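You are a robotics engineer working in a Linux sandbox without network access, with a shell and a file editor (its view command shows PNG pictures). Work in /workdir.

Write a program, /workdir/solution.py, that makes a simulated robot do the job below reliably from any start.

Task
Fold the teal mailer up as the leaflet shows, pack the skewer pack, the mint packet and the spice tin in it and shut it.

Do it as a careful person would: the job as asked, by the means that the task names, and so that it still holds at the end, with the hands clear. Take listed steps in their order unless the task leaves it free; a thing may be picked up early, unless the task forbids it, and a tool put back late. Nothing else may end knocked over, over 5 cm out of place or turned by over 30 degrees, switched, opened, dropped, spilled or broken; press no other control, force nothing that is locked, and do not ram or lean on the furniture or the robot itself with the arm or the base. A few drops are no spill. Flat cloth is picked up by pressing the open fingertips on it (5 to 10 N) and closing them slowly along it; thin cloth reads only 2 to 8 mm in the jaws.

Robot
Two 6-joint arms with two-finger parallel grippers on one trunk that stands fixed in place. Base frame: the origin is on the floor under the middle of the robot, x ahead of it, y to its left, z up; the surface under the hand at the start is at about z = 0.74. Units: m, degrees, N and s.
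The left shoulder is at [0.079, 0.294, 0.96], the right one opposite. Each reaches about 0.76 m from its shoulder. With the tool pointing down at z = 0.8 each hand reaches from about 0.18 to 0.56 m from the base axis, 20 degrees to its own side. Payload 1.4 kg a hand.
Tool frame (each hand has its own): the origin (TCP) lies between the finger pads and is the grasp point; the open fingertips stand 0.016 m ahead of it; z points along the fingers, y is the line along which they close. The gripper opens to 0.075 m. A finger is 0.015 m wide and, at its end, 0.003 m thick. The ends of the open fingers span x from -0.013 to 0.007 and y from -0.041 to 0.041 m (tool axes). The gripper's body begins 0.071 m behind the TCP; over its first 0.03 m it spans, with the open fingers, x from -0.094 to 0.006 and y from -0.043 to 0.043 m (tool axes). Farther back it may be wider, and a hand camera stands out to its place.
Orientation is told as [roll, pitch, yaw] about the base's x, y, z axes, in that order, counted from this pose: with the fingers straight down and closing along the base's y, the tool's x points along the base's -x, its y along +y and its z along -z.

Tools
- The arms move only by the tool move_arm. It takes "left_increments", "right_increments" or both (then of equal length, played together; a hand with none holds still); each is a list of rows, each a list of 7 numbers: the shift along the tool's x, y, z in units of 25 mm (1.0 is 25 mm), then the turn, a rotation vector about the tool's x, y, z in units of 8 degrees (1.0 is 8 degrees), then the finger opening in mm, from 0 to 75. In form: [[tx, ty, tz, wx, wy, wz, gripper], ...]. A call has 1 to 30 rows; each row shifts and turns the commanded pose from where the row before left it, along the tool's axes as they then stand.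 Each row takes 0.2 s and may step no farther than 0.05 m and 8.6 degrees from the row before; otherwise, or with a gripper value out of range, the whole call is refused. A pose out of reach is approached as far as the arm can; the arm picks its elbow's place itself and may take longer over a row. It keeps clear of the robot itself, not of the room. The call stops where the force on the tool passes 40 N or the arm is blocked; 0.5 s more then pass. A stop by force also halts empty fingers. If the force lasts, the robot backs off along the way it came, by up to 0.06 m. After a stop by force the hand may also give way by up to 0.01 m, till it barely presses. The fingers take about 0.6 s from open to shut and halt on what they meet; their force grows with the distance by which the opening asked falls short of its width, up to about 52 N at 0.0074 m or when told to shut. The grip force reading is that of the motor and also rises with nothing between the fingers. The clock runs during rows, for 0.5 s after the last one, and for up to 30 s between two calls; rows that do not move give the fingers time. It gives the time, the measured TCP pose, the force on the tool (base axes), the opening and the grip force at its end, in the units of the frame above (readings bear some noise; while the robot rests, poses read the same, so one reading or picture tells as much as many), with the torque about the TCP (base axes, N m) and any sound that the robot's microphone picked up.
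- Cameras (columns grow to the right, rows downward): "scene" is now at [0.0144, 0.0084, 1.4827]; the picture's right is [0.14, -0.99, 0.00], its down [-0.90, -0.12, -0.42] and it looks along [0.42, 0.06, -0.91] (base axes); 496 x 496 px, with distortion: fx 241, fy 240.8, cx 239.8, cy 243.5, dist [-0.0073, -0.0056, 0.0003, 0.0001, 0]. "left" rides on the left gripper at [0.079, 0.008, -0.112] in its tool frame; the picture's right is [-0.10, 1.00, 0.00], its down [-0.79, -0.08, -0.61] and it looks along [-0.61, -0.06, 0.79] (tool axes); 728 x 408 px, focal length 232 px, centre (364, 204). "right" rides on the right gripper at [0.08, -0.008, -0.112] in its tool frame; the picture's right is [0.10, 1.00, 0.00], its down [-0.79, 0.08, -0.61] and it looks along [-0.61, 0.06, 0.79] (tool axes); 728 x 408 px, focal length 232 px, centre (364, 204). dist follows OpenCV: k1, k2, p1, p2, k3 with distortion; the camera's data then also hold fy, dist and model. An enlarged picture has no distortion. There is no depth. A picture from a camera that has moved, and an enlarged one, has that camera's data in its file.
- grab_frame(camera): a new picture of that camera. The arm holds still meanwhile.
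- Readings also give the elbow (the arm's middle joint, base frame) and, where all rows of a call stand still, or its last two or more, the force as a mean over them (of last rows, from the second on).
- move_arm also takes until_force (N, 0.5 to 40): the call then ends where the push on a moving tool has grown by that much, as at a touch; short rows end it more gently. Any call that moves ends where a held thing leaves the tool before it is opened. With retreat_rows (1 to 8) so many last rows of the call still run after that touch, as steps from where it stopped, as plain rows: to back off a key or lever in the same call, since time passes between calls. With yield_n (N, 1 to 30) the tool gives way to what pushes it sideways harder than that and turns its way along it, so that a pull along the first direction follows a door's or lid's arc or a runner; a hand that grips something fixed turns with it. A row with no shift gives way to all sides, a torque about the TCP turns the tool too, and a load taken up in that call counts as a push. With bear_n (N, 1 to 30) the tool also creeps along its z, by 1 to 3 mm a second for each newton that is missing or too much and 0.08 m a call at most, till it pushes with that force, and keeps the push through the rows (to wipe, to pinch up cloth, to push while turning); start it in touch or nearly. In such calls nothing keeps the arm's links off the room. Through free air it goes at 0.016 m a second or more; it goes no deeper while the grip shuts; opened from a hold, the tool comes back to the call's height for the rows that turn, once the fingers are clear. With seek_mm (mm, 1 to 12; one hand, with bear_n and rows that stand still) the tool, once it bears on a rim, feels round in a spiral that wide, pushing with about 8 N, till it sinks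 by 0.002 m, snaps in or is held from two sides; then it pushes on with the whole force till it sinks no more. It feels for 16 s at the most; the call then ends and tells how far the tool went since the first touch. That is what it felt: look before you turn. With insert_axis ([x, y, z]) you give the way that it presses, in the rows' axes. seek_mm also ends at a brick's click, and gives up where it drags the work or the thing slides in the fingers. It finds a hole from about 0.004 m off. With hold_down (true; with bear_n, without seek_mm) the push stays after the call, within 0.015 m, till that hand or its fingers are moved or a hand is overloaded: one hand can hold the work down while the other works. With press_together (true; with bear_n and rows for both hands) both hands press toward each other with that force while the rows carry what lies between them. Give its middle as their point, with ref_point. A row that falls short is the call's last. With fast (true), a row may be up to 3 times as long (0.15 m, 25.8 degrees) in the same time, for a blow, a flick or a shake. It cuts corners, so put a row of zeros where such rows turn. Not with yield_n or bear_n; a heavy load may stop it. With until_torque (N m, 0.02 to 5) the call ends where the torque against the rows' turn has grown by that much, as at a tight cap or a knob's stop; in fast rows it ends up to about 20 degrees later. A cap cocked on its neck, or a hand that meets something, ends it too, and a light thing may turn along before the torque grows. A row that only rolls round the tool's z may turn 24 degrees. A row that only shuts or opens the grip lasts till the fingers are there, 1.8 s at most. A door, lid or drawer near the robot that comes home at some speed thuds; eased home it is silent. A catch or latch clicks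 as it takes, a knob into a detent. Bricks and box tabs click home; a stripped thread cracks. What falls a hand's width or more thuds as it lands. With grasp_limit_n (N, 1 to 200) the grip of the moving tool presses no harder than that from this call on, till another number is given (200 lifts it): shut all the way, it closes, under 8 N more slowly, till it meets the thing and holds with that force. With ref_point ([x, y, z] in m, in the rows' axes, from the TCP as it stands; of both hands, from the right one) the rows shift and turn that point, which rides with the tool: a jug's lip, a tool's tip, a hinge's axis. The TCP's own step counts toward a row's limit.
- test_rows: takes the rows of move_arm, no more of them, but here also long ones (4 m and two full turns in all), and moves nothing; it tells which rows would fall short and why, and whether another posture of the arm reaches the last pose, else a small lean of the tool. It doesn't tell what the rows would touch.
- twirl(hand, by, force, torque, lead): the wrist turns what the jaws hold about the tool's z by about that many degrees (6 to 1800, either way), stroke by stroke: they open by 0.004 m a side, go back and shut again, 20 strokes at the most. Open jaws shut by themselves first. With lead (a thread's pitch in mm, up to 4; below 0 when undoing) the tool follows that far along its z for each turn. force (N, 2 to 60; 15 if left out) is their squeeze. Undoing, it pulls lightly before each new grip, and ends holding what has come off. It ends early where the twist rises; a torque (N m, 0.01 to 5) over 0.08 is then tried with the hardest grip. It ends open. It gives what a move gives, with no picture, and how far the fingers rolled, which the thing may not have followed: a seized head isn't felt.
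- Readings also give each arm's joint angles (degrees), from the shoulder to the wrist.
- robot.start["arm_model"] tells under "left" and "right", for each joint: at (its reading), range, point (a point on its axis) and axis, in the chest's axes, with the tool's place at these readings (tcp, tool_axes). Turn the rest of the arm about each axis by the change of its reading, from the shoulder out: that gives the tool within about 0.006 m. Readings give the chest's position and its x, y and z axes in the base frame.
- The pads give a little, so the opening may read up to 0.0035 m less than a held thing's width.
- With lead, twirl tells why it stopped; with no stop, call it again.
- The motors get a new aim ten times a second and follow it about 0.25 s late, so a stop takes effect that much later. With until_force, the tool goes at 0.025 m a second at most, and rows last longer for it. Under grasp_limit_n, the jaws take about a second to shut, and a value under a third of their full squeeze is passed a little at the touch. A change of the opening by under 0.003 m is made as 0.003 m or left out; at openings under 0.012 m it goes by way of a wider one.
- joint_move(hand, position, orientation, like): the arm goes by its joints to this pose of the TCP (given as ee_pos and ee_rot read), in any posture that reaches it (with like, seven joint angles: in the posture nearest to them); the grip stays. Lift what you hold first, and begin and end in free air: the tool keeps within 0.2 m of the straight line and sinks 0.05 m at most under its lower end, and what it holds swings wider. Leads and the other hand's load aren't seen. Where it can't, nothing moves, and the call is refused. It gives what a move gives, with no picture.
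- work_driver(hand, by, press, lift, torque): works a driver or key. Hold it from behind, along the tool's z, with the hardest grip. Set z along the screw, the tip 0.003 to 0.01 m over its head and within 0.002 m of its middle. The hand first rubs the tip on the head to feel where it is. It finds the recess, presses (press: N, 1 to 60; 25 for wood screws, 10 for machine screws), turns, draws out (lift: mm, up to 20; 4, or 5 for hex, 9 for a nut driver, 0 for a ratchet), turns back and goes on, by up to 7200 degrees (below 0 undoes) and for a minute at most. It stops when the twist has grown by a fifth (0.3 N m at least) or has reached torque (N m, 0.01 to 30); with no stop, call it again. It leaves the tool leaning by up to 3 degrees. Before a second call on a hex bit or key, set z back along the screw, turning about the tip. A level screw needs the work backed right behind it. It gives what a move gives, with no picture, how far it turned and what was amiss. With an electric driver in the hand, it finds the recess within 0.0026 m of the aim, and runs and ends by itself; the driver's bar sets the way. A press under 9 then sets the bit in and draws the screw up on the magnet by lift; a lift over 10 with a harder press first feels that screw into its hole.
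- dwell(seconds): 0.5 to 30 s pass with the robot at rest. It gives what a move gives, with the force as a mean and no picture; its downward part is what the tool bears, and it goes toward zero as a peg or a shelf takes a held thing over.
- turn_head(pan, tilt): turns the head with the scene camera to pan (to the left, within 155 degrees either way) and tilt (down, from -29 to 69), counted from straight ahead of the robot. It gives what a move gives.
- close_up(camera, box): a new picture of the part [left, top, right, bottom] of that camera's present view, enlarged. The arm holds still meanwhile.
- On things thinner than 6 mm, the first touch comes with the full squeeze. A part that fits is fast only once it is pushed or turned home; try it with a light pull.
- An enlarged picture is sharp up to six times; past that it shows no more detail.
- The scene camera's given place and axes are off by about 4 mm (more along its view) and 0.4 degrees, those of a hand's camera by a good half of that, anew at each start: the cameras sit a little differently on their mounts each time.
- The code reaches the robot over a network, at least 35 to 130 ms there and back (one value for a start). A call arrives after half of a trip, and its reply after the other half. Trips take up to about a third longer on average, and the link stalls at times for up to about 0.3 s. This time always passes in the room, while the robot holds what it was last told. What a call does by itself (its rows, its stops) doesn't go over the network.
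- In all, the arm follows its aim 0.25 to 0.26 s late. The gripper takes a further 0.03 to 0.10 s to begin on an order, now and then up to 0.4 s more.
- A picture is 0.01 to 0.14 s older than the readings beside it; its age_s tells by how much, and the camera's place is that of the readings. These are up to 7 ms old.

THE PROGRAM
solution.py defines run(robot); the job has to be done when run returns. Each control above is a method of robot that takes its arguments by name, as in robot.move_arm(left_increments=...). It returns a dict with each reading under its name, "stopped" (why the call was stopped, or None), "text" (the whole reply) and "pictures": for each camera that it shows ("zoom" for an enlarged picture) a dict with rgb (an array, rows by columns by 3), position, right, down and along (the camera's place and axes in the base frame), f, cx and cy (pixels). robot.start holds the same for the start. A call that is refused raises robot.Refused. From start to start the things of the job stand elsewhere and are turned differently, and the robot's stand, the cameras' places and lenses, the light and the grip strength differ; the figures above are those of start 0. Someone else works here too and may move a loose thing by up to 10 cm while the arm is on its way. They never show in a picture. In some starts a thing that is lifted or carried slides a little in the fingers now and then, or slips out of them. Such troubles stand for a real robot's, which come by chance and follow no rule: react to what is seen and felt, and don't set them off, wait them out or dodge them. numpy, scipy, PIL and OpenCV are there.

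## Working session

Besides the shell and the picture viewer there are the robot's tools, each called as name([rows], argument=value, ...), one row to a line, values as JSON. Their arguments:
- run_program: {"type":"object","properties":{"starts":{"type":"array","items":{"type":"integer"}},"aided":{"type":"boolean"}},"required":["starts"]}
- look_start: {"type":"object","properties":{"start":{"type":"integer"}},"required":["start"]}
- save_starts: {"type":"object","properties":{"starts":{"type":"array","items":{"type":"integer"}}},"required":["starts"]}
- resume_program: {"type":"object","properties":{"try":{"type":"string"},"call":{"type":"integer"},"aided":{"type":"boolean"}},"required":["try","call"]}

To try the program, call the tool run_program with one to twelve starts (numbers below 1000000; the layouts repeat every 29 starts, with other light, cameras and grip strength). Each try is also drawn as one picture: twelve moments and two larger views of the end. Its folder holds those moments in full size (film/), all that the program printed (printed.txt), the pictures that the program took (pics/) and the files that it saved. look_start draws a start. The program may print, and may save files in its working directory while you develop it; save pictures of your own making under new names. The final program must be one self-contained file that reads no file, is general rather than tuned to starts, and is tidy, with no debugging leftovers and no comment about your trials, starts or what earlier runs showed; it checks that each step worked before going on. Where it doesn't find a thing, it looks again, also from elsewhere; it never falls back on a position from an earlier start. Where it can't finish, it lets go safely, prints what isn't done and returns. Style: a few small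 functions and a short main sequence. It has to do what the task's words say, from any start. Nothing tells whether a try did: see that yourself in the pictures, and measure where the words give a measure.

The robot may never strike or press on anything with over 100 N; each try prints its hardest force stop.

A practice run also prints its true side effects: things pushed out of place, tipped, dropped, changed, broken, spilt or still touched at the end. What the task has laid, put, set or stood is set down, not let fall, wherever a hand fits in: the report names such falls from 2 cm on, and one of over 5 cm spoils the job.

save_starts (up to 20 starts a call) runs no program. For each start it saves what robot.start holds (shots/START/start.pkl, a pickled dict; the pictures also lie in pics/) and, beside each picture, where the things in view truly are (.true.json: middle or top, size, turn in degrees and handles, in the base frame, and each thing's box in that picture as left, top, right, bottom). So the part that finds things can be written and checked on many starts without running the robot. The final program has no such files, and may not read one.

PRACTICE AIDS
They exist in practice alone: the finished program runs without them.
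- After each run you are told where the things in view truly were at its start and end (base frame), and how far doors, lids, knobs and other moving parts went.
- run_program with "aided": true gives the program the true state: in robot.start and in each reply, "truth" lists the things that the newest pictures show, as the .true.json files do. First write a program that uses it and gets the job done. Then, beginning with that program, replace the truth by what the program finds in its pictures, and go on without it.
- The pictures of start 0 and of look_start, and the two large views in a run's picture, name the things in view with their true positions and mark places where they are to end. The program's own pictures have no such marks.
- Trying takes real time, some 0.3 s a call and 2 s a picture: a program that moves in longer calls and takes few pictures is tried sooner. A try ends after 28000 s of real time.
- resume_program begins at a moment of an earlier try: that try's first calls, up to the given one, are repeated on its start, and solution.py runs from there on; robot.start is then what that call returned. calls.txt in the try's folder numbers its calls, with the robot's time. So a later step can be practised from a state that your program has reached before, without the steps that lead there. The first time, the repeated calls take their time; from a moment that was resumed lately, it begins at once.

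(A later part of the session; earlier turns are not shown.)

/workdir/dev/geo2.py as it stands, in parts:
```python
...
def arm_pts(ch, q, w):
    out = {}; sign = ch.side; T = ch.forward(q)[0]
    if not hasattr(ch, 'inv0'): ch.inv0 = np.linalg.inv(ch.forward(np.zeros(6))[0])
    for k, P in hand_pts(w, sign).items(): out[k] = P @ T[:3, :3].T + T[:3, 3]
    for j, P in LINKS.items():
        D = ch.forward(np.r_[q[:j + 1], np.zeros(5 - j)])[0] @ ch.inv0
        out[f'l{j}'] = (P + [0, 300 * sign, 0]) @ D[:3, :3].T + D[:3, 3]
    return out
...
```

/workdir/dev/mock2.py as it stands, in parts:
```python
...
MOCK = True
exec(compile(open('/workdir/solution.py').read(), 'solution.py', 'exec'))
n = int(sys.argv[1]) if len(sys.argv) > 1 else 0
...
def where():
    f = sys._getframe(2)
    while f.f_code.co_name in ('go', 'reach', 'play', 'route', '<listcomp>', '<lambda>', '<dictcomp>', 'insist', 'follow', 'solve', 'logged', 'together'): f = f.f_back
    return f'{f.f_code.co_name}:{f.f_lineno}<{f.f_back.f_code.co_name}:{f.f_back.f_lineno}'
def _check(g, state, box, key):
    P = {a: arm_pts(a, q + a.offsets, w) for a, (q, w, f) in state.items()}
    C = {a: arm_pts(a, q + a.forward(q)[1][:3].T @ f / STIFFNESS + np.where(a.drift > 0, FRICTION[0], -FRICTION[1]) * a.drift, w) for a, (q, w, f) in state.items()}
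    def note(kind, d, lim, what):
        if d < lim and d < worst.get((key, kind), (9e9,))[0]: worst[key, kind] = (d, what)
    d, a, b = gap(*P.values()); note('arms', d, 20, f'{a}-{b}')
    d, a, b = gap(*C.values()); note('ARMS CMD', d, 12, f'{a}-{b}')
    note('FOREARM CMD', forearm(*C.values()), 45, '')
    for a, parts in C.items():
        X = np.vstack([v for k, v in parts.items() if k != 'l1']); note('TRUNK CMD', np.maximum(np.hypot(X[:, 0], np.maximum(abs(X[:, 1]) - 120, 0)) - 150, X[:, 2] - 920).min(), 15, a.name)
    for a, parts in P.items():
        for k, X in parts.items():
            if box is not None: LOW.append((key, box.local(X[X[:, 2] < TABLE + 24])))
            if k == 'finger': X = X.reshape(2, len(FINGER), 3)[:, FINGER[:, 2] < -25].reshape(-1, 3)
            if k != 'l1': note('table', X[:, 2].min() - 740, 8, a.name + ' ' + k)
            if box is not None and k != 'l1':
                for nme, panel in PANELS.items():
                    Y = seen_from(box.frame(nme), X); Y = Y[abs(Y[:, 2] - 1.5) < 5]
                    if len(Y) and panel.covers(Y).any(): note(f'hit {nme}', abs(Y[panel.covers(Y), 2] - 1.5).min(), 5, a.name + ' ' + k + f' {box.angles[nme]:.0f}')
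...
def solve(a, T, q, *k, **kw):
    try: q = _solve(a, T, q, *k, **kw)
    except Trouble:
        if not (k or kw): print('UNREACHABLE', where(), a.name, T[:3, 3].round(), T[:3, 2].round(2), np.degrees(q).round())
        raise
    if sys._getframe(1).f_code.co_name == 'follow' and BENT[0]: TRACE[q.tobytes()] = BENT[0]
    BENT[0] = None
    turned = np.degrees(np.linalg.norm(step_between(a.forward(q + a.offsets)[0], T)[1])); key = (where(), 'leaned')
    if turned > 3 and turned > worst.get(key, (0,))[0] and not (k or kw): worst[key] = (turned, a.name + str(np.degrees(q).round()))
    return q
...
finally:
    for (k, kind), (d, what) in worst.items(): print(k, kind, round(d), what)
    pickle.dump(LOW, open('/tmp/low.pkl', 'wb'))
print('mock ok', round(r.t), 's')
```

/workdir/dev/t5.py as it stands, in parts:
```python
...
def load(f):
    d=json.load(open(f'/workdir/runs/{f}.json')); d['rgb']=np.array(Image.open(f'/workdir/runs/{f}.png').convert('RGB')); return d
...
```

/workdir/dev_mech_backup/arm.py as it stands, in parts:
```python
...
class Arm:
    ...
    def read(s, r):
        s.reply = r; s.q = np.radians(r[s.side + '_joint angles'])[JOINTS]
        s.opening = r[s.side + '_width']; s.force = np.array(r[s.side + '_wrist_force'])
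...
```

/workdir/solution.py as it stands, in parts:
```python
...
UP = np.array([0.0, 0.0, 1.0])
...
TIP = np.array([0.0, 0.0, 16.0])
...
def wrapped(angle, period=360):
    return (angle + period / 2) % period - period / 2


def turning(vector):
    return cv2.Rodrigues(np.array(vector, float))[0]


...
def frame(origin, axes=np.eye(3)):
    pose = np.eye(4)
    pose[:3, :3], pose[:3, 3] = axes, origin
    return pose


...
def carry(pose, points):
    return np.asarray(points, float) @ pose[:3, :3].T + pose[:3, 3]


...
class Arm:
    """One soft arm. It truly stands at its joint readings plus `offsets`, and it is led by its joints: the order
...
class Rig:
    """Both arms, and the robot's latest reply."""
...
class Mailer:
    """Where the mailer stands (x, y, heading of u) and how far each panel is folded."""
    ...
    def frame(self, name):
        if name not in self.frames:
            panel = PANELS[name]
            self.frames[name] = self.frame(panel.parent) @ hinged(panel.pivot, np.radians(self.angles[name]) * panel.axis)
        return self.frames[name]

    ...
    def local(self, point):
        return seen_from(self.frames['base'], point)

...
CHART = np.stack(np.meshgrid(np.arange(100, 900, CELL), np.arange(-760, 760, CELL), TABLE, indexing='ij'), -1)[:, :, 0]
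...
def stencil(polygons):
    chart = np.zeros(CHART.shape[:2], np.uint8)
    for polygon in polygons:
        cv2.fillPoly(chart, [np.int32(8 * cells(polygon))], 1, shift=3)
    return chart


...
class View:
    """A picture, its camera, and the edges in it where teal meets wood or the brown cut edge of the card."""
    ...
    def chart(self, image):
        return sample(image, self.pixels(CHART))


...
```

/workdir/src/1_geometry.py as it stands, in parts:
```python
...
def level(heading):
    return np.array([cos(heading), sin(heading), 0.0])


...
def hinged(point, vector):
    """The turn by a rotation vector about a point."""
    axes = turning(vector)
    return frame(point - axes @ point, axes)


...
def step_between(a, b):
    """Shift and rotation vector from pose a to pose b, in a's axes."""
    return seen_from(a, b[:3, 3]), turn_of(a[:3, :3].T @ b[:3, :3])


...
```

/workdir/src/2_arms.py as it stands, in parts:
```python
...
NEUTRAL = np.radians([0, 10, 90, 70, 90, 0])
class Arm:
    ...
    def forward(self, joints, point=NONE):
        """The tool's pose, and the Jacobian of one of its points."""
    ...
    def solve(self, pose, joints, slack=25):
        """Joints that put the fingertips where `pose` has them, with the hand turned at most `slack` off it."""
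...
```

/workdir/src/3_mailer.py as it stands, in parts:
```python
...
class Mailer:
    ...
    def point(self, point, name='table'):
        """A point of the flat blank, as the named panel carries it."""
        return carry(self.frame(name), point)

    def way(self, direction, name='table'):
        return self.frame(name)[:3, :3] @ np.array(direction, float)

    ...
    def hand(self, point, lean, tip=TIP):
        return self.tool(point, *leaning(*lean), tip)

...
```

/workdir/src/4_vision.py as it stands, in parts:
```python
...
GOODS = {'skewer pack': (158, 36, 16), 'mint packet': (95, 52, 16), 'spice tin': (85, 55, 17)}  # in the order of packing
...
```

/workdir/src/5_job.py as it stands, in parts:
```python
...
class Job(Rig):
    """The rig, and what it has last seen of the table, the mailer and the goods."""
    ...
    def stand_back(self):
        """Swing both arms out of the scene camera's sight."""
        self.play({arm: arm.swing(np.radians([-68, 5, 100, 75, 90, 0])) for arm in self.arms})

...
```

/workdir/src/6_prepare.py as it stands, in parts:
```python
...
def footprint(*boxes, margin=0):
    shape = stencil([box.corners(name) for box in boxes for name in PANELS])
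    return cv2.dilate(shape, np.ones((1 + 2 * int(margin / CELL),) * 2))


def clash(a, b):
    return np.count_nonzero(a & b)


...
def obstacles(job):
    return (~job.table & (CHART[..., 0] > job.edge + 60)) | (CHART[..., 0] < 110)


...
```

```bash
cd /workdir && cat > dev/mockhooks.py <<'E'
TRUE=[None]; ONLY=os.environ.get('ONLY'); FROM=os.environ.get('FROM'); PLACE=os.environ.get('PLACE'); STROKES=[]
def _survey(job):
    T=r.things; m=T['teal mailer']; job.box=TRUE[0]=Mailer([1000*m['centre'][0],1000*m['centre'][1],wrapped(m['yaw']+90)])
    job.goods={k:np.array([1000*T[k]['centre'][0],1000*T[k]['centre'][1],T[k]['yaw']+(90 if k!='x' else 0)]) for k in GOODS}
    v=View(r.start['pictures']['scene']); w=np.uint8(v.chart(v.wood)>.5); w=cv2.morphologyEx(w,cv2.MORPH_OPEN,np.ones((15,15)))
    k,L,st,_=cv2.connectedComponentsWithStats(w); keep=[i for i in range(1,k) if st[i,4]>500 and st[i,0]<330]; P=CHART[np.isin(L,keep)]
    lo,hi=P.min(0),P.max(0); lo[1]=min(lo[1],hi[1]-1190); job.edge=lo[0]+8; job.table=((CHART>=lo)&(CHART<=hi)).all(-1)&(CHART[...,0]>job.edge)
    x=pickle.load(open('/workdir/dev/leaflets.pkl','rb'))[n][0]
    job.table&=stencil([carry(frame([10*x[0],10*x[1],0],turning(np.radians(x[2])*UP)),[(-97,-210,0),(-97,210,0),(400,210,0),(400,-210,0)])])==0
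    job.stand_back(); globals()['JOB']=job
def _look(job,loose=()): TRUE[0]=job.box; return job.box
def _find(job,name): return job.goods[name]
Job.look=_look; Job.find=_find; Job.picture=lambda job,c:None
_slide=slide
def slide(job,arm,poses,width,force):
    _slide(job,arm,poses,width,force); d=carry(poses[-1],TIP)-carry(poses[0],TIP)
    if width==0:
        k=min(job.goods,key=lambda k:np.linalg.norm(job.goods[k][:2]-carry(poses[0],TIP)[:2])); job.goods[k]=job.goods[k]+[*d[:2],0]; STROKES.append(f'{k[:4]}>{job.goods[k][:2].round()}')
    else: STROKES.append(f'{arm.name[0]}{len(poses)}')
_way=way_to
def way_to(job,place):
    w=_way(job,place); c=clash(footprint(*w[1:]),obstacles(job))
    if c: STROKES.append(f'CLASH{c}')
    return w
calibrate=lambda *a:None
_grip=Arm.grip
def grip(a,width,limit=200):
    _grip(a,width,limit)
    if limit<200: HELD[0]=GOODS[sys._getframe(1).f_locals['name']][1]
    else: HELD[0]=0
Arm.grip=grip; HELD=[0]; Arm.opening=property(lambda a:max(HELD[0],1000*a.rig.reply[a.name+'_width']))
def _jump(job):
    job.box=TRUE[0]=Mailer(eval(PLACE)); job.goods={'skewer pack':np.array([330,-430,0.]),'mint packet':np.array([330,480,20.]),'spice tin':np.array([430,480,100.])}
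def _report(job): print(n,'edge',round(job.edge),'at',job.box.place.round(),*STROKES)
STEPS[0]=('survey',_survey)
if PLACE: STEPS[1:3]=[('jump',_jump)]
if ONLY: STEPS[1:]=[STEPS[2]]
STEPS.insert(2 if ONLY or PLACE else 3,('report',_report))
def carry_out(job,step):
    try: step(job)
    except Trouble as t: print('TROUBLE',t); return False
    return True
E
cat > dev/hooks.py <<'E'


# ---------------------------------------------------------------- DEV HOOKS
import pickle, sys, zlib, base64, time
CK = ''
np.set_printoptions(precision=1, suppress=True, linewidth=200)
NAMES = {'front wall': 'front', 'back wall': 'back', 'lid': 'lid', 'tuck flap': 'tuck'}
for _w, _s in (('left', 1), ('right', -1)):
    for _a, _b in (('front ear',) * 2, ('back ear',) * 2, ('outer wall', 'outer'), ('wall top', 'top'), ('inner wall', 'inner'), ('lid wing', 'wing')): NAMES[f'{_w} {_a}'] = (_b, _s)
def _short(n): return n if isinstance(n, str) else 'rl'[n[1] > 0] + ''.join(w[0] for w in n[0].split()).upper()
def log(*a):
    with open('log.txt', 'a') as f: print(*a, file=f)
SEEN = {}; TR = {}
def _ints(v): return ','.join(str(round(a)) for a in v)
def _truth(r):
    T = {t['name'].replace('teal mailer ', ''): t for t in r.get('truth', [])}; now = {_short(n): T[k]['now'] for k, n in NAMES.items() if k in T}
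    if 'teal mailer' in T: m = T['teal mailer']; now.update(x=m['centre'][0] * 1000, y=m['centre'][1] * 1000, yaw=wrapped(m['yaw'] + 90), base=m['tilt'])
    for k in GOODS:
        if k in T: now.update({k[:2] + c: 1000 * v for c, v in zip('xyz', T[k]['centre'])}); now[k[:2] + 'w'] = T[k]['yaw']; now[k[:2] + 't'] = T[k]['tilt']
    TR.update(now); new = {k: round(v) for k, v in now.items() if abs(SEEN.get(k, 0) - round(v)) > 1}; SEEN.update(new)
    return ' '.join(f'{k}={v}' for k, v in new.items())
def _where():
    f = sys._getframe(2); out = []
    while f and f.f_code.co_name != 'carry_out':
        if f.f_code.co_name not in ('play', '_logplay', 'go', 'move', '<lambda>', '_carry'): out.append(f'{f.f_code.co_name}:{f.f_lineno}')
        f = f.f_back
    return '<'.join(out[:2])
_move = Rig.move
def _logmove(g, control, **kw):
    r = _move(g, control, **kw); s = ''
    for a in g.arms:
        if a.name + '_increments' in kw and getattr(g, 'box', None):
            at = lambda P: g.box.local(carry(P, TIP))
            s += f" {a.name[0].upper()} p{_ints(at(a.pose))} e{_ints(at(a.pose) - at(a.goal))} w{a.opening:.0f} F{_ints(r[a.name + '_wrist_force'])}"
    snd = ' '.join(str(v) for k, v in r.items() if 'sound' in k and v)
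    log(f"  {r['time_s']:.0f} {_where()}{s} | {_truth(r)} {snd} {'STOP ' + r['stopped'][:150] if r.get('stopped') else ''}".rstrip()); return r
Rig.move = _logmove
_call = Rig.call
def _logcall(g, control, **kw):
    r = _call(g, control, **kw); g.last = r; return r
Rig.call = _logcall
_jlook = Job.look
def _loglook(job, *a, **k):
    try: return _jlook(job, *a, **k)
    finally:
        t = _truth(job.last); b = job.box
        log(f"{job.reply['time_s']:.0f} LOOK {_where()} {b.place}" + (f" d{_ints(b.place - [TR['x'], TR['y'], TR['yaw']])} " if 'x' in TR else ' ') + ' '.join(f'{_short(n)}={v:.0f}' + (f'({TR[_short(n)]:.0f})' if abs(TR.get(_short(n), v) - v) > 2.5 else '') for n, v in b.angles.items() if abs(v) > 2.5 or abs(TR.get(_short(n), 0)) > 2.5), '|', t)
Job.look = _loglook
_jfind = Job.find
def _logfind(job, name):
    old = job.goods.get(name, np.zeros(3)); p = _jfind(job, name)
    if np.abs(old - p)[:2].max() > 3: log(f"{job.reply['time_s']:.0f} FOUND {name} {p}")
    return p
Job.find = _logfind
_expect = expect
def expect(c, what):
    if not c: log('TROUBLE', what, _where())
    _expect(c, what)
_carry = carry_out; STOP = 99
def carry_out(job, step):
    i = [s for _, s in STEPS].index(step)
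    if i < FIRST: return True
    if i >= STOP: return False
    if job.scene is not None:
        sc = View.__new__(View); sc.__dict__.update({k: getattr(job.scene, k) for k in ('camera', 'focal', 'centre', 'size')})
        pickle.dump(dict(i=i, t=job.reply['time_s'], start={k: v for k, v in job.first.items() if k not in ('pictures', 'truth')}, arms=[{k: v for k, v in a.__dict__.items() if k != 'rig'} for a in job.arms], scene=sc.__dict__,
            box=(job.box.place, job.box.angles), job={k: v for k, v in job.__dict__.items() if k not in ('robot', 'reply', 'left', 'right', 'arms', 'scene', 'box', 'first', 'last')}), open(f'ck_{i}.pkl', 'wb'))
    log(f"{job.reply['time_s']:.0f} STEP {i} {STEPS[i][0]}")
    ok = _carry(job, step)
    if i == 1: log('ERRORS', *[f'{np.degrees(a.errors[:6])} {a.errors[6:]}' for a in job.arms], 'edge', job.edge)
    return ok
_init = Job.__init__; FIRST = 0
def _resume(job, robot):
    global FIRST
    ck = pickle.loads(zlib.decompress(base64.b64decode(CK))) if CK else None
    if not ck: _init(job, robot); job.first = robot.start; return
    class Old: start = ck['start']
    _init(job, Old); job.robot, job.reply, job.first, FIRST = robot, robot.start, ck['start'], ck['i']; job.__dict__.update(ck['job']); job.box = Mailer(*ck['box'])
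    job.scene = View.__new__(View); job.scene.__dict__.update(ck['scene'])
    for a, d in zip(job.arms, ck['arms']): a.__dict__.update(d)
Job.__init__ = _resume
E
cat > c.sh <<'E'
#!/bin/bash
# [CK=runs/X/ck_N.pkl] [STOP=n] ./c.sh [extra.py] : build solution.py with the dev hooks
cd /workdir; cat src/*.py dev/hooks.py "$@" > solution.py
[ -n "$STOP" ] && echo "STOP = $STOP" >> solution.py
if [ -n "$CK" ]; then python3 - <<P
import pickle,os,zlib,base64
raw=open('$CK','rb').read(); open('solution.py','a').write(f"CK = '{base64.b64encode(zlib.compress(raw)).decode()}'\n")
t=pickle.loads(raw)['t']; d=os.path.dirname('$CK')
L=[l.split() for l in open(d+'/calls.txt')]; print('RESUME',os.path.basename(d),[(l[0],l[2][:9]) for l in L if l[0].isdigit() and abs(float(l[1])-t)<0.06])
P
fi
python3 -m py_compile solution.py
E
cat > m.sh <<'E'
#!/bin/bash
# [PLACE='[420,0,0]'] [ONLY=1] ./m.sh [start] : dry run of src on the mock
cd /workdir; cat src/*.py > /tmp/mock_solution.py; python3 dev/mock2.py "$@" 2>&1 | tail -${T:-40} | cut -c1-200
E
chmod +x c.sh m.sh; sed -i "s#open('/workdir/solution.py')#open('/tmp/mock_solution.py')#; s/q + a.offsets, w)/q, w)/; s/a.forward(q + a.offsets)/a.forward(q)/; s/'insist', 'follow'/'insist', 'follow', 'press', 'lift', 'ease', 'let_go', 'pinch'/" dev/mock2.py; time PLACE='[420,0,0]' ./m.sh 0
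```

```text
raise_side_edge:1161<fold_side_wall:1202 hit tuck 4 left l3 0
raise_side_edge:1163<fold_side_wall:1202 hit tuck 4 left l3 0
raise_side_edge:1164<fold_side_wall:1202 hit tuck 4 left l3 0
roll_side:1180<fold_side_wall:1203 hit tuck 4 left l3 0
roll_side:1181<fold_side_wall:1203 hit tuck 4 left l3 0
roll_side:1182<fold_side_wall:1203 hit tuck 4 left l3 0
roll_side:1185<fold_side_wall:1203 hit tuck 4 left l3 0
roll_side:1185<fold_side_wall:1203 hit ('outer', -1) 0 right finger 90
roll_side:1185<fold_side_wall:1203 hit ('top', -1) 0 right finger 90
roll_side:1185<fold_side_wall:1203 hit ('front ear', -1) 1 right finger 90
roll_side:1185<fold_side_wall:1203 hit ('inner', -1) 4 right finger 90
roll_side:1186<fold_side_wall:1203 hit tuck 4 left l3 0
roll_side:1186<fold_side_wall:1203 hit ('front ear', -1) 4 right finger 90
roll_side:1186<fold_side_wall:1203 hit ('outer', -1) 1 right finger 90
roll_side:1186<fold_side_wall:1203 hit ('inner', -1) 3 right finger 90
roll_side:1186<fold_side_wall:1203 hit ('top', -1) 2 right body 90
roll_side:1188<fold_side_wall:1203 hit tuck 4 left l3 0
roll_side:1188<fold_side_wall:1203 hit ('outer', -1) 3 right finger 90
roll_side:1188<fold_side_wall:1203 hit ('inner', -1) 2 right finger 90
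roll_side:1188<fold_side_wall:1203 hit ('top', -1) 0 right finger 90
roll_side:1188<fold_side_wall:1203 hit ('front ear', -1) 0 right finger 90
roll_side:1191<fold_side_wall:1203 hit tuck 4 left l3 0
roll_side:1191<fold_side_wall:1203 hit ('outer', -1) 3 right body 90
roll_side:1191<fold_side_wall:1203 hit ('inner', -1) 3 right finger 90
roll_side:1191<fold_side_wall:1203 hit ('top', -1) 2 right body 90
roll_side:1192<fold_side_wall:1203 hit tuck 4 left l3 0
roll_side:1192<fold_side_wall:1203 hit ('outer', -1) 3 right body 90
roll_side:1192<fold_side_wall:1203 hit ('top', -1) 2 right body 90
roll_side:1192<fold_side_wall:1203 hit ('inner', -1) 4 right body 90
roll_side:1193<fold_side_wall:1203 hit tuck 4 left l3 0
fold_side_wall:1204<carry_out:40 hit tuck 4 left l3 0
unhold:985<fold_side_wall:1205 hit tuck 4 left l3 0
pack:1241<carry_out:40 hit tuck 0 right l3 0
pack:1241<carry_out:40 hit lid 2 right l3 0
pack:1242<carry_out:40 hit lid 1 right l3 0
pack:1242<carry_out:40 hit tuck 0 left l3 0
pack:1244<carry_out:40 hit tuck 0 right l3 0
pack:1244<carry_out:40 hit ('wing', 1) 2 left finger 12
pack:1238<carry_out:40 leaned 22 left[-19.  39.  95.  56.  96. 115.]
mock ok 504 s
real	0m11.307s
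user	0m11.386s
sys	0m0.072s
```

```bash
cd /workdir && wc -l src/*; python3 - <<'E'
s=open('dev/mock2.py').read()
s=s.replace("""    for (k, kind), (d, what) in worst.items(): print(k, kind, round(d), what)
""","""    G = {}
    for (k, kind), (d, what) in worst.items():
        if kind.startswith('hit') and os.environ.get('NOHIT'): continue
        if kind.startswith('hit') and 'finger' in what and not os.environ.get('ALL'): continue
        G.setdefault((k.split(':')[0], kind, what.split('[')[0] if kind == 'leaned' else ' '.join(what.split()[:2])), []).append((d, k.split(':')[1].split('<')[0], what))
    for (f, kind, w), L in G.items(): print(f, kind, round((max if kind == 'leaned' else min)(L)[0]), L[0][2], 'at', ','.join(sorted({l[1] for l in L})))
""")
open('dev/mock2.py','w').write(s)
E
PLACE='[420,0,0]' ./m.sh 0
```

```text
  129 src/1_geometry.py
  236 src/2_arms.py
  145 src/3_mailer.py
  204 src/4_vision.py
  117 src/5_job.py
  131 src/6_prepare.py
  247 src/7_fold.py
  104 src/8_pack.py
   51 src/9_run.py
 1364 total
0 edge 204 at [420.   0.   0.]
UNREACHABLE pack:1238<carry_out:40 left [427. 389. 793.] [-0.32  0.12 -0.94] [-19.  39.  95.  56.  96. 115.]
TROUBLE a pose is out of reach
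Not done: pack the spice tin, fold the tuck flap, fold the left wing, fold the right wing, shut the lid
fold_front_wall leaned 8 right[ 17.  78.  47.  85.  28. -60.] at 1039,1041
hold hit front 4 right body 80 at 975
push_flap arms 12 cam-body at 1093,1094
roll_side arms 2 l3-l3 at 1185
roll_side FOREARM CMD 34  at 1185
roll_side hit ('front ear', 1) 0 left body 90 at 1186,1188,1191,1192
roll_side hit ('top', 1) 2 left body 90 at 1186,1191,1192
roll_side hit ('outer', 1) 3 left body 90 at 1191,1192
roll_side hit ('inner', 1) 4 left body 90 at 1192
hold hit tuck 4 left l3 0 at 975
raise_side_edge hit tuck 4 left l3 0 at 1156,1157,1159,1160,1161,1163,1164
roll_side hit tuck 4 left l3 0 at 1180,1181,1182,1185,1186,1188,1191,1192,1193
roll_side hit ('top', -1) 2 right body 90 at 1186,1191,1192
roll_side hit ('outer', -1) 3 right body 90 at 1191,1192
roll_side hit ('inner', -1) 4 right body 90 at 1192
fold_side_wall hit tuck 4 left l3 0 at 1204
unhold hit tuck 4 left l3 0 at 985
pack hit tuck 0 right l3 0 at 1241,1244
pack hit lid 1 right l3 0 at 1241,1242
pack hit tuck 0 left l3 0 at 1242
pack leaned 22 left[-19.  39.  95.  56.  96. 115.] at 1238
mock ok 504 s
```

```bash
cd /workdir && cat > dev/p8.py <<'E'
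import pickle,glob,itertools
for f in sorted(glob.glob('/workdir/src/[1-7]*.py')): exec(open(f).read())
exec(open('/workdir/dev/geo2.py').read())
class R: start=pickle.load(open('/workdir/shots/0/start.pkl','rb'))
g=Rig(R); arm=g.left
def clear(box,T,w):
    q=arm.solve(T,NEUTRAL); off=np.degrees(np.linalg.norm(step_between(arm.forward(q)[0],T)[1])); P=arm_pts(arm,q,w); out={}
    for k,X in P.items():
        L=box.local(X); back=L[(abs(L[:,1])<155)&(L[:,2]<265)]; low=L[(L[:,2]<75)]
        out[k]=min(60-back[:,0].max(initial=-99), (low[:,0].min(initial=99)+60) , 93-abs(low[:,1]).max(initial=0))
    k=min(out,key=out.get); return out[k],k,off
if __name__=='__main__':
  for place in ([420,0,0],[445,0,0]):
    box=Mailer(place)
    for w,h in ((46,8),(62,24),(65,40)):
        res=[]
        for head,tilt,u,cant in itertools.product((-95,-90,-85,-80,-75),(15,20,25,30,35),(-10,-5,0),(0,4,8)):
            T=box.hand((u,0,h),(head,tilt,0)); T=hinged(box.point((u,0,h)),np.radians(cant)*box.way(level(head)))@T
            try: c,k,off=clear(box,T,w)
            except Trouble: continue
            res.append((round(c),k,round(off),head,tilt,u,cant))
        for cant in (0,4,8): print(place,w,sorted([r for r in res if r[-1]==cant],reverse=True)[:4])
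E
python3 dev/p8.py
```

```text
[420, 0, 0] 46 [(-19, 'l3', 0, -75, 20, -10, 0), (-21, 'l3', 0, -80, 20, -10, 0), (-23, 'l3', 0, -75, 15, -10, 0), (-23, 'l3', 0, -85, 20, -10, 0)]
[420, 0, 0] 46 [(-8, 'finger', 0, -80, 20, -10, 4), (-9, 'l3', 0, -75, 15, -10, 4), (-9, 'l3', 0, -85, 20, -10, 4), (-10, 'l3', 0, -75, 20, -5, 4)]
[420, 0, 0] 46 [(-3, 'l3', 0, -80, 20, 0, 8), (-4, 'finger', 0, -75, 20, 0, 8), (-4, 'finger', 0, -90, 20, -5, 8), (-4, 'finger', 0, -90, 15, -5, 8)]
[420, 0, 0] 62 [(-13, 'finger', 0, -75, 30, -10, 0), (-14, 'l3', 0, -75, 25, -10, 0), (-15, 'l3', 0, -75, 30, -5, 0), (-15, 'l3', 0, -80, 30, -10, 0)]
[420, 0, 0] 62 [(-9, 'finger', 0, -75, 30, 0, 4), (-10, 'l3', 0, -75, 20, -5, 4), (-10, 'finger', 0, -80, 25, -5, 4), (-11, 'l3', 0, -75, 25, 0, 4)]
[420, 0, 0] 62 [(-6, 'finger', 0, -85, 20, 0, 8), (-6, 'finger', 0, -85, 15, 0, 8), (-7, 'l3', 0, -90, 20, 0, 8), (-7, 'l3', 0, -90, 15, 0, 8)]
[420, 0, 0] 65 [(-7, 'finger', 0, -75, 35, -10, 0), (-10, 'l3', 0, -75, 35, -5, 0), (-10, 'l3', 0, -75, 30, -10, 0), (-12, 'l3', 0, -80, 35, -10, 0)]
[420, 0, 0] 65 [(-3, 'finger', 0, -75, 35, 0, 4), (-5, 'l3', 0, -75, 25, -5, 4), (-5, 'finger', 0, -75, 20, -10, 4), (-6, 'l3', 0, -75, 30, 0, 4)]
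[420, 0, 0] 65 [(-1, 'l3', 0, -75, 20, 0, 8), (-1, 'l3', 0, -90, 15, -5, 8), (-1, 'finger', 0, -80, 25, 0, 8), (-2, 'l3', 0, -90, 20, -5, 8)]
[445, 0, 0] 46 [(-20, 'l3', 0, -75, 20, -10, 0), (-23, 'l3', 0, -80, 20, -10, 0), (-25, 'l3', 0, -75, 15, -10, 0), (-25, 'l3', 0, -80, 15, -10, 0)]
[445, 0, 0] 46 [(-8, 'l3', 0, -80, 20, -10, 4), (-10, 'l3', 0, -85, 20, -10, 4), (-10, 'finger', 0, -75, 20, -10, 4), (-11, 'l3', 0, -75, 15, -10, 4)]
[445, 0, 0] 46 [(-4, 'l3', 0, -80, 20, 0, 8), (-4, 'finger', 0, -75, 20, 0, 8), (-4, 'finger', 0, -90, 20, -5, 8), (-4, 'finger', 0, -90, 15, -5, 8)]
[445, 0, 0] 62 [(-13, 'finger', 0, -75, 30, -10, 0), (-16, 'l3', 0, -75, 30, -5, 0), (-16, 'l3', 0, -75, 25, -10, 0), (-16, 'l3', 0, -80, 30, -10, 0)]
[445, 0, 0] 62 [(-9, 'finger', 0, -75, 30, 0, 4), (-11, 'l3', 0, -80, 25, -5, 4), (-12, 'l3', 0, -75, 25, 0, 4), (-12, 'l3', 0, -75, 20, -5, 4)]
[445, 0, 0] 62 [(-6, 'l3', 0, -85, 20, 0, 8), (-7, 'finger', 0, -80, 15, 0, 8), (-7, 'finger', 0, -85, 25, 0, 8), (-7, 'finger', 0, -95, 15, -5, 8)]
[445, 0, 0] 65 [(-7, 'finger', 0, -75, 35, -10, 0), (-11, 'l3', 0, -75, 30, -10, 0), (-12, 'l3', 0, -75, 35, -5, 0), (-14, 'l3', 0, -80, 35, -10, 0)]
[445, 0, 0] 65 [(-3, 'finger', 0, -75, 35, 0, 4), (-6, 'l3', 0, -75, 20, -10, 4), (-6, 'finger', 0, -75, 30, -5, 4), (-7, 'l3', 0, -75, 25, -5, 4)]
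[445, 0, 0] 65 [(-1, 'l3', 0, -80, 25, 0, 8), (-2, 'finger', 0, -75, 25, 0, 8), (-3, 'l3', 0, -75, 20, 0, 8), (-3, 'l3', 0, -90, 20, -5, 8)]
```

```bash
cd /workdir && python3 - <<'E'
s=open('dev/p8.py').read()
s=s.replace("back=L[(abs(L[:,1])<155)&(L[:,2]<265)]","back=L[(abs(L[:,1])<np.interp(L[:,2],[0,75,130,165,192,255,262],[100,100,158,158,95,93,0]))]")
s=s.replace("for place in ([420,0,0],[445,0,0])","for place in ([435,0,0],)").replace("(15,20,25,30,35),(-10,-5,0),(0,4,8))","(15,20,25,30,35,40),(-5,0),(0,3,6))").replace("for cant in (0,4,8)","for cant in (0,3,6)")
s=s.replace("for w,h in ((46,8),(62,24),(65,40)):","for w,h,v in ((46,8,0),(46,8,20),(60,24,0),(60,24,12),(63,40,0)):").replace("T=box.hand((u,0,h)","T=box.hand((u,v,h)").replace("print(place,w,","print(w,v,")
open('dev/p8.py','w').write(s)
E
python3 dev/p8.py
```

```text
46 0 [(-25, 'l3', 0, -75, 20, -5, 0), (-27, 'l3', 0, -80, 20, -5, 0), (-29, 'l3', 0, -75, 15, -5, 0), (-30, 'l3', 0, -75, 20, 0, 0)]
46 0 [(-15, 'l3', 0, -75, 20, -5, 3), (-17, 'l3', 0, -80, 20, -5, 3), (-19, 'l3', 0, -75, 15, -5, 3), (-19, 'l3', 0, -80, 15, -5, 3)]
46 0 [(-6, 'l3', 0, -80, 20, -5, 6), (-7, 'finger', 0, -75, 20, -5, 6), (-8, 'l3', 0, -75, 15, -5, 6), (-8, 'l3', 0, -85, 20, -5, 6)]
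46 20 [(-27, 'l3', 0, -75, 20, -5, 0), (-29, 'l3', 0, -80, 20, -5, 0), (-31, 'l3', 0, -75, 15, -5, 0), (-31, 'l3', 0, -80, 15, -5, 0)]
46 20 [(-16, 'l3', 0, -75, 20, -5, 3), (-18, 'l3', 0, -80, 20, -5, 3), (-20, 'l3', 0, -75, 15, -5, 3), (-20, 'l3', 0, -85, 20, -5, 3)]
46 20 [(-7, 'l3', 0, -80, 20, -5, 6), (-7, 'finger', 0, -75, 20, -5, 6), (-9, 'l3', 0, -85, 20, -5, 6), (-10, 'l3', 0, -75, 15, -5, 6)]
60 0 [(-16, 'l3', 0, -75, 30, -5, 0), (-20, 'l3', 0, -75, 25, -5, 0), (-21, 'l3', 0, -75, 30, 0, 0), (-21, 'l3', 0, -80, 30, -5, 0)]
60 0 [(-10, 'l3', 0, -75, 25, -5, 3), (-11, 'l3', 0, -75, 30, 0, 3), (-11, 'l3', 0, -80, 30, -5, 3), (-11, 'finger', 0, -75, 30, -5, 3)]
60 0 [(-7, 'finger', 0, -75, 25, 0, 6), (-8, 'l3', 0, -80, 25, 0, 6), (-8, 'l3', 0, -85, 20, -5, 6), (-8, 'finger', 0, -80, 30, 0, 6)]
60 12 [(-17, 'l3', 0, -75, 30, -5, 0), (-21, 'l3', 0, -75, 25, -5, 0), (-22, 'l3', 0, -75, 30, 0, 0), (-22, 'l3', 0, -80, 30, -5, 0)]
60 12 [(-11, 'l3', 0, -75, 25, -5, 3), (-11, 'finger', 0, -75, 30, -5, 3), (-12, 'l3', 0, -75, 30, 0, 3), (-12, 'l3', 0, -80, 30, -5, 3)]
60 12 [(-7, 'finger', 0, -75, 25, 0, 6), (-8, 'finger', 0, -80, 30, 0, 6), (-9, 'l3', 0, -80, 25, 0, 6), (-9, 'l3', 0, -80, 15, -5, 6)]
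63 0 [(-11, 'l3', 0, -75, 35, -5, 0), (-16, 'l3', 0, -75, 35, 0, 0), (-16, 'l3', 0, -75, 30, -5, 0), (-18, 'l3', 0, -80, 35, -5, 0)]
63 0 [(-5, 'l3', 0, -75, 30, -5, 3), (-5, 'finger', 0, -75, 35, -5, 3), (-6, 'l3', 0, -75, 35, 0, 3), (-8, 'l3', 0, -80, 35, -5, 3)]
63 0 [(-1, 'finger', 0, -75, 30, 0, 6), (-3, 'l3', 0, -80, 25, -5, 6), (-3, 'finger', 0, -75, 25, -5, 6), (-4, 'l3', 0, -75, 25, 0, 6)]
```

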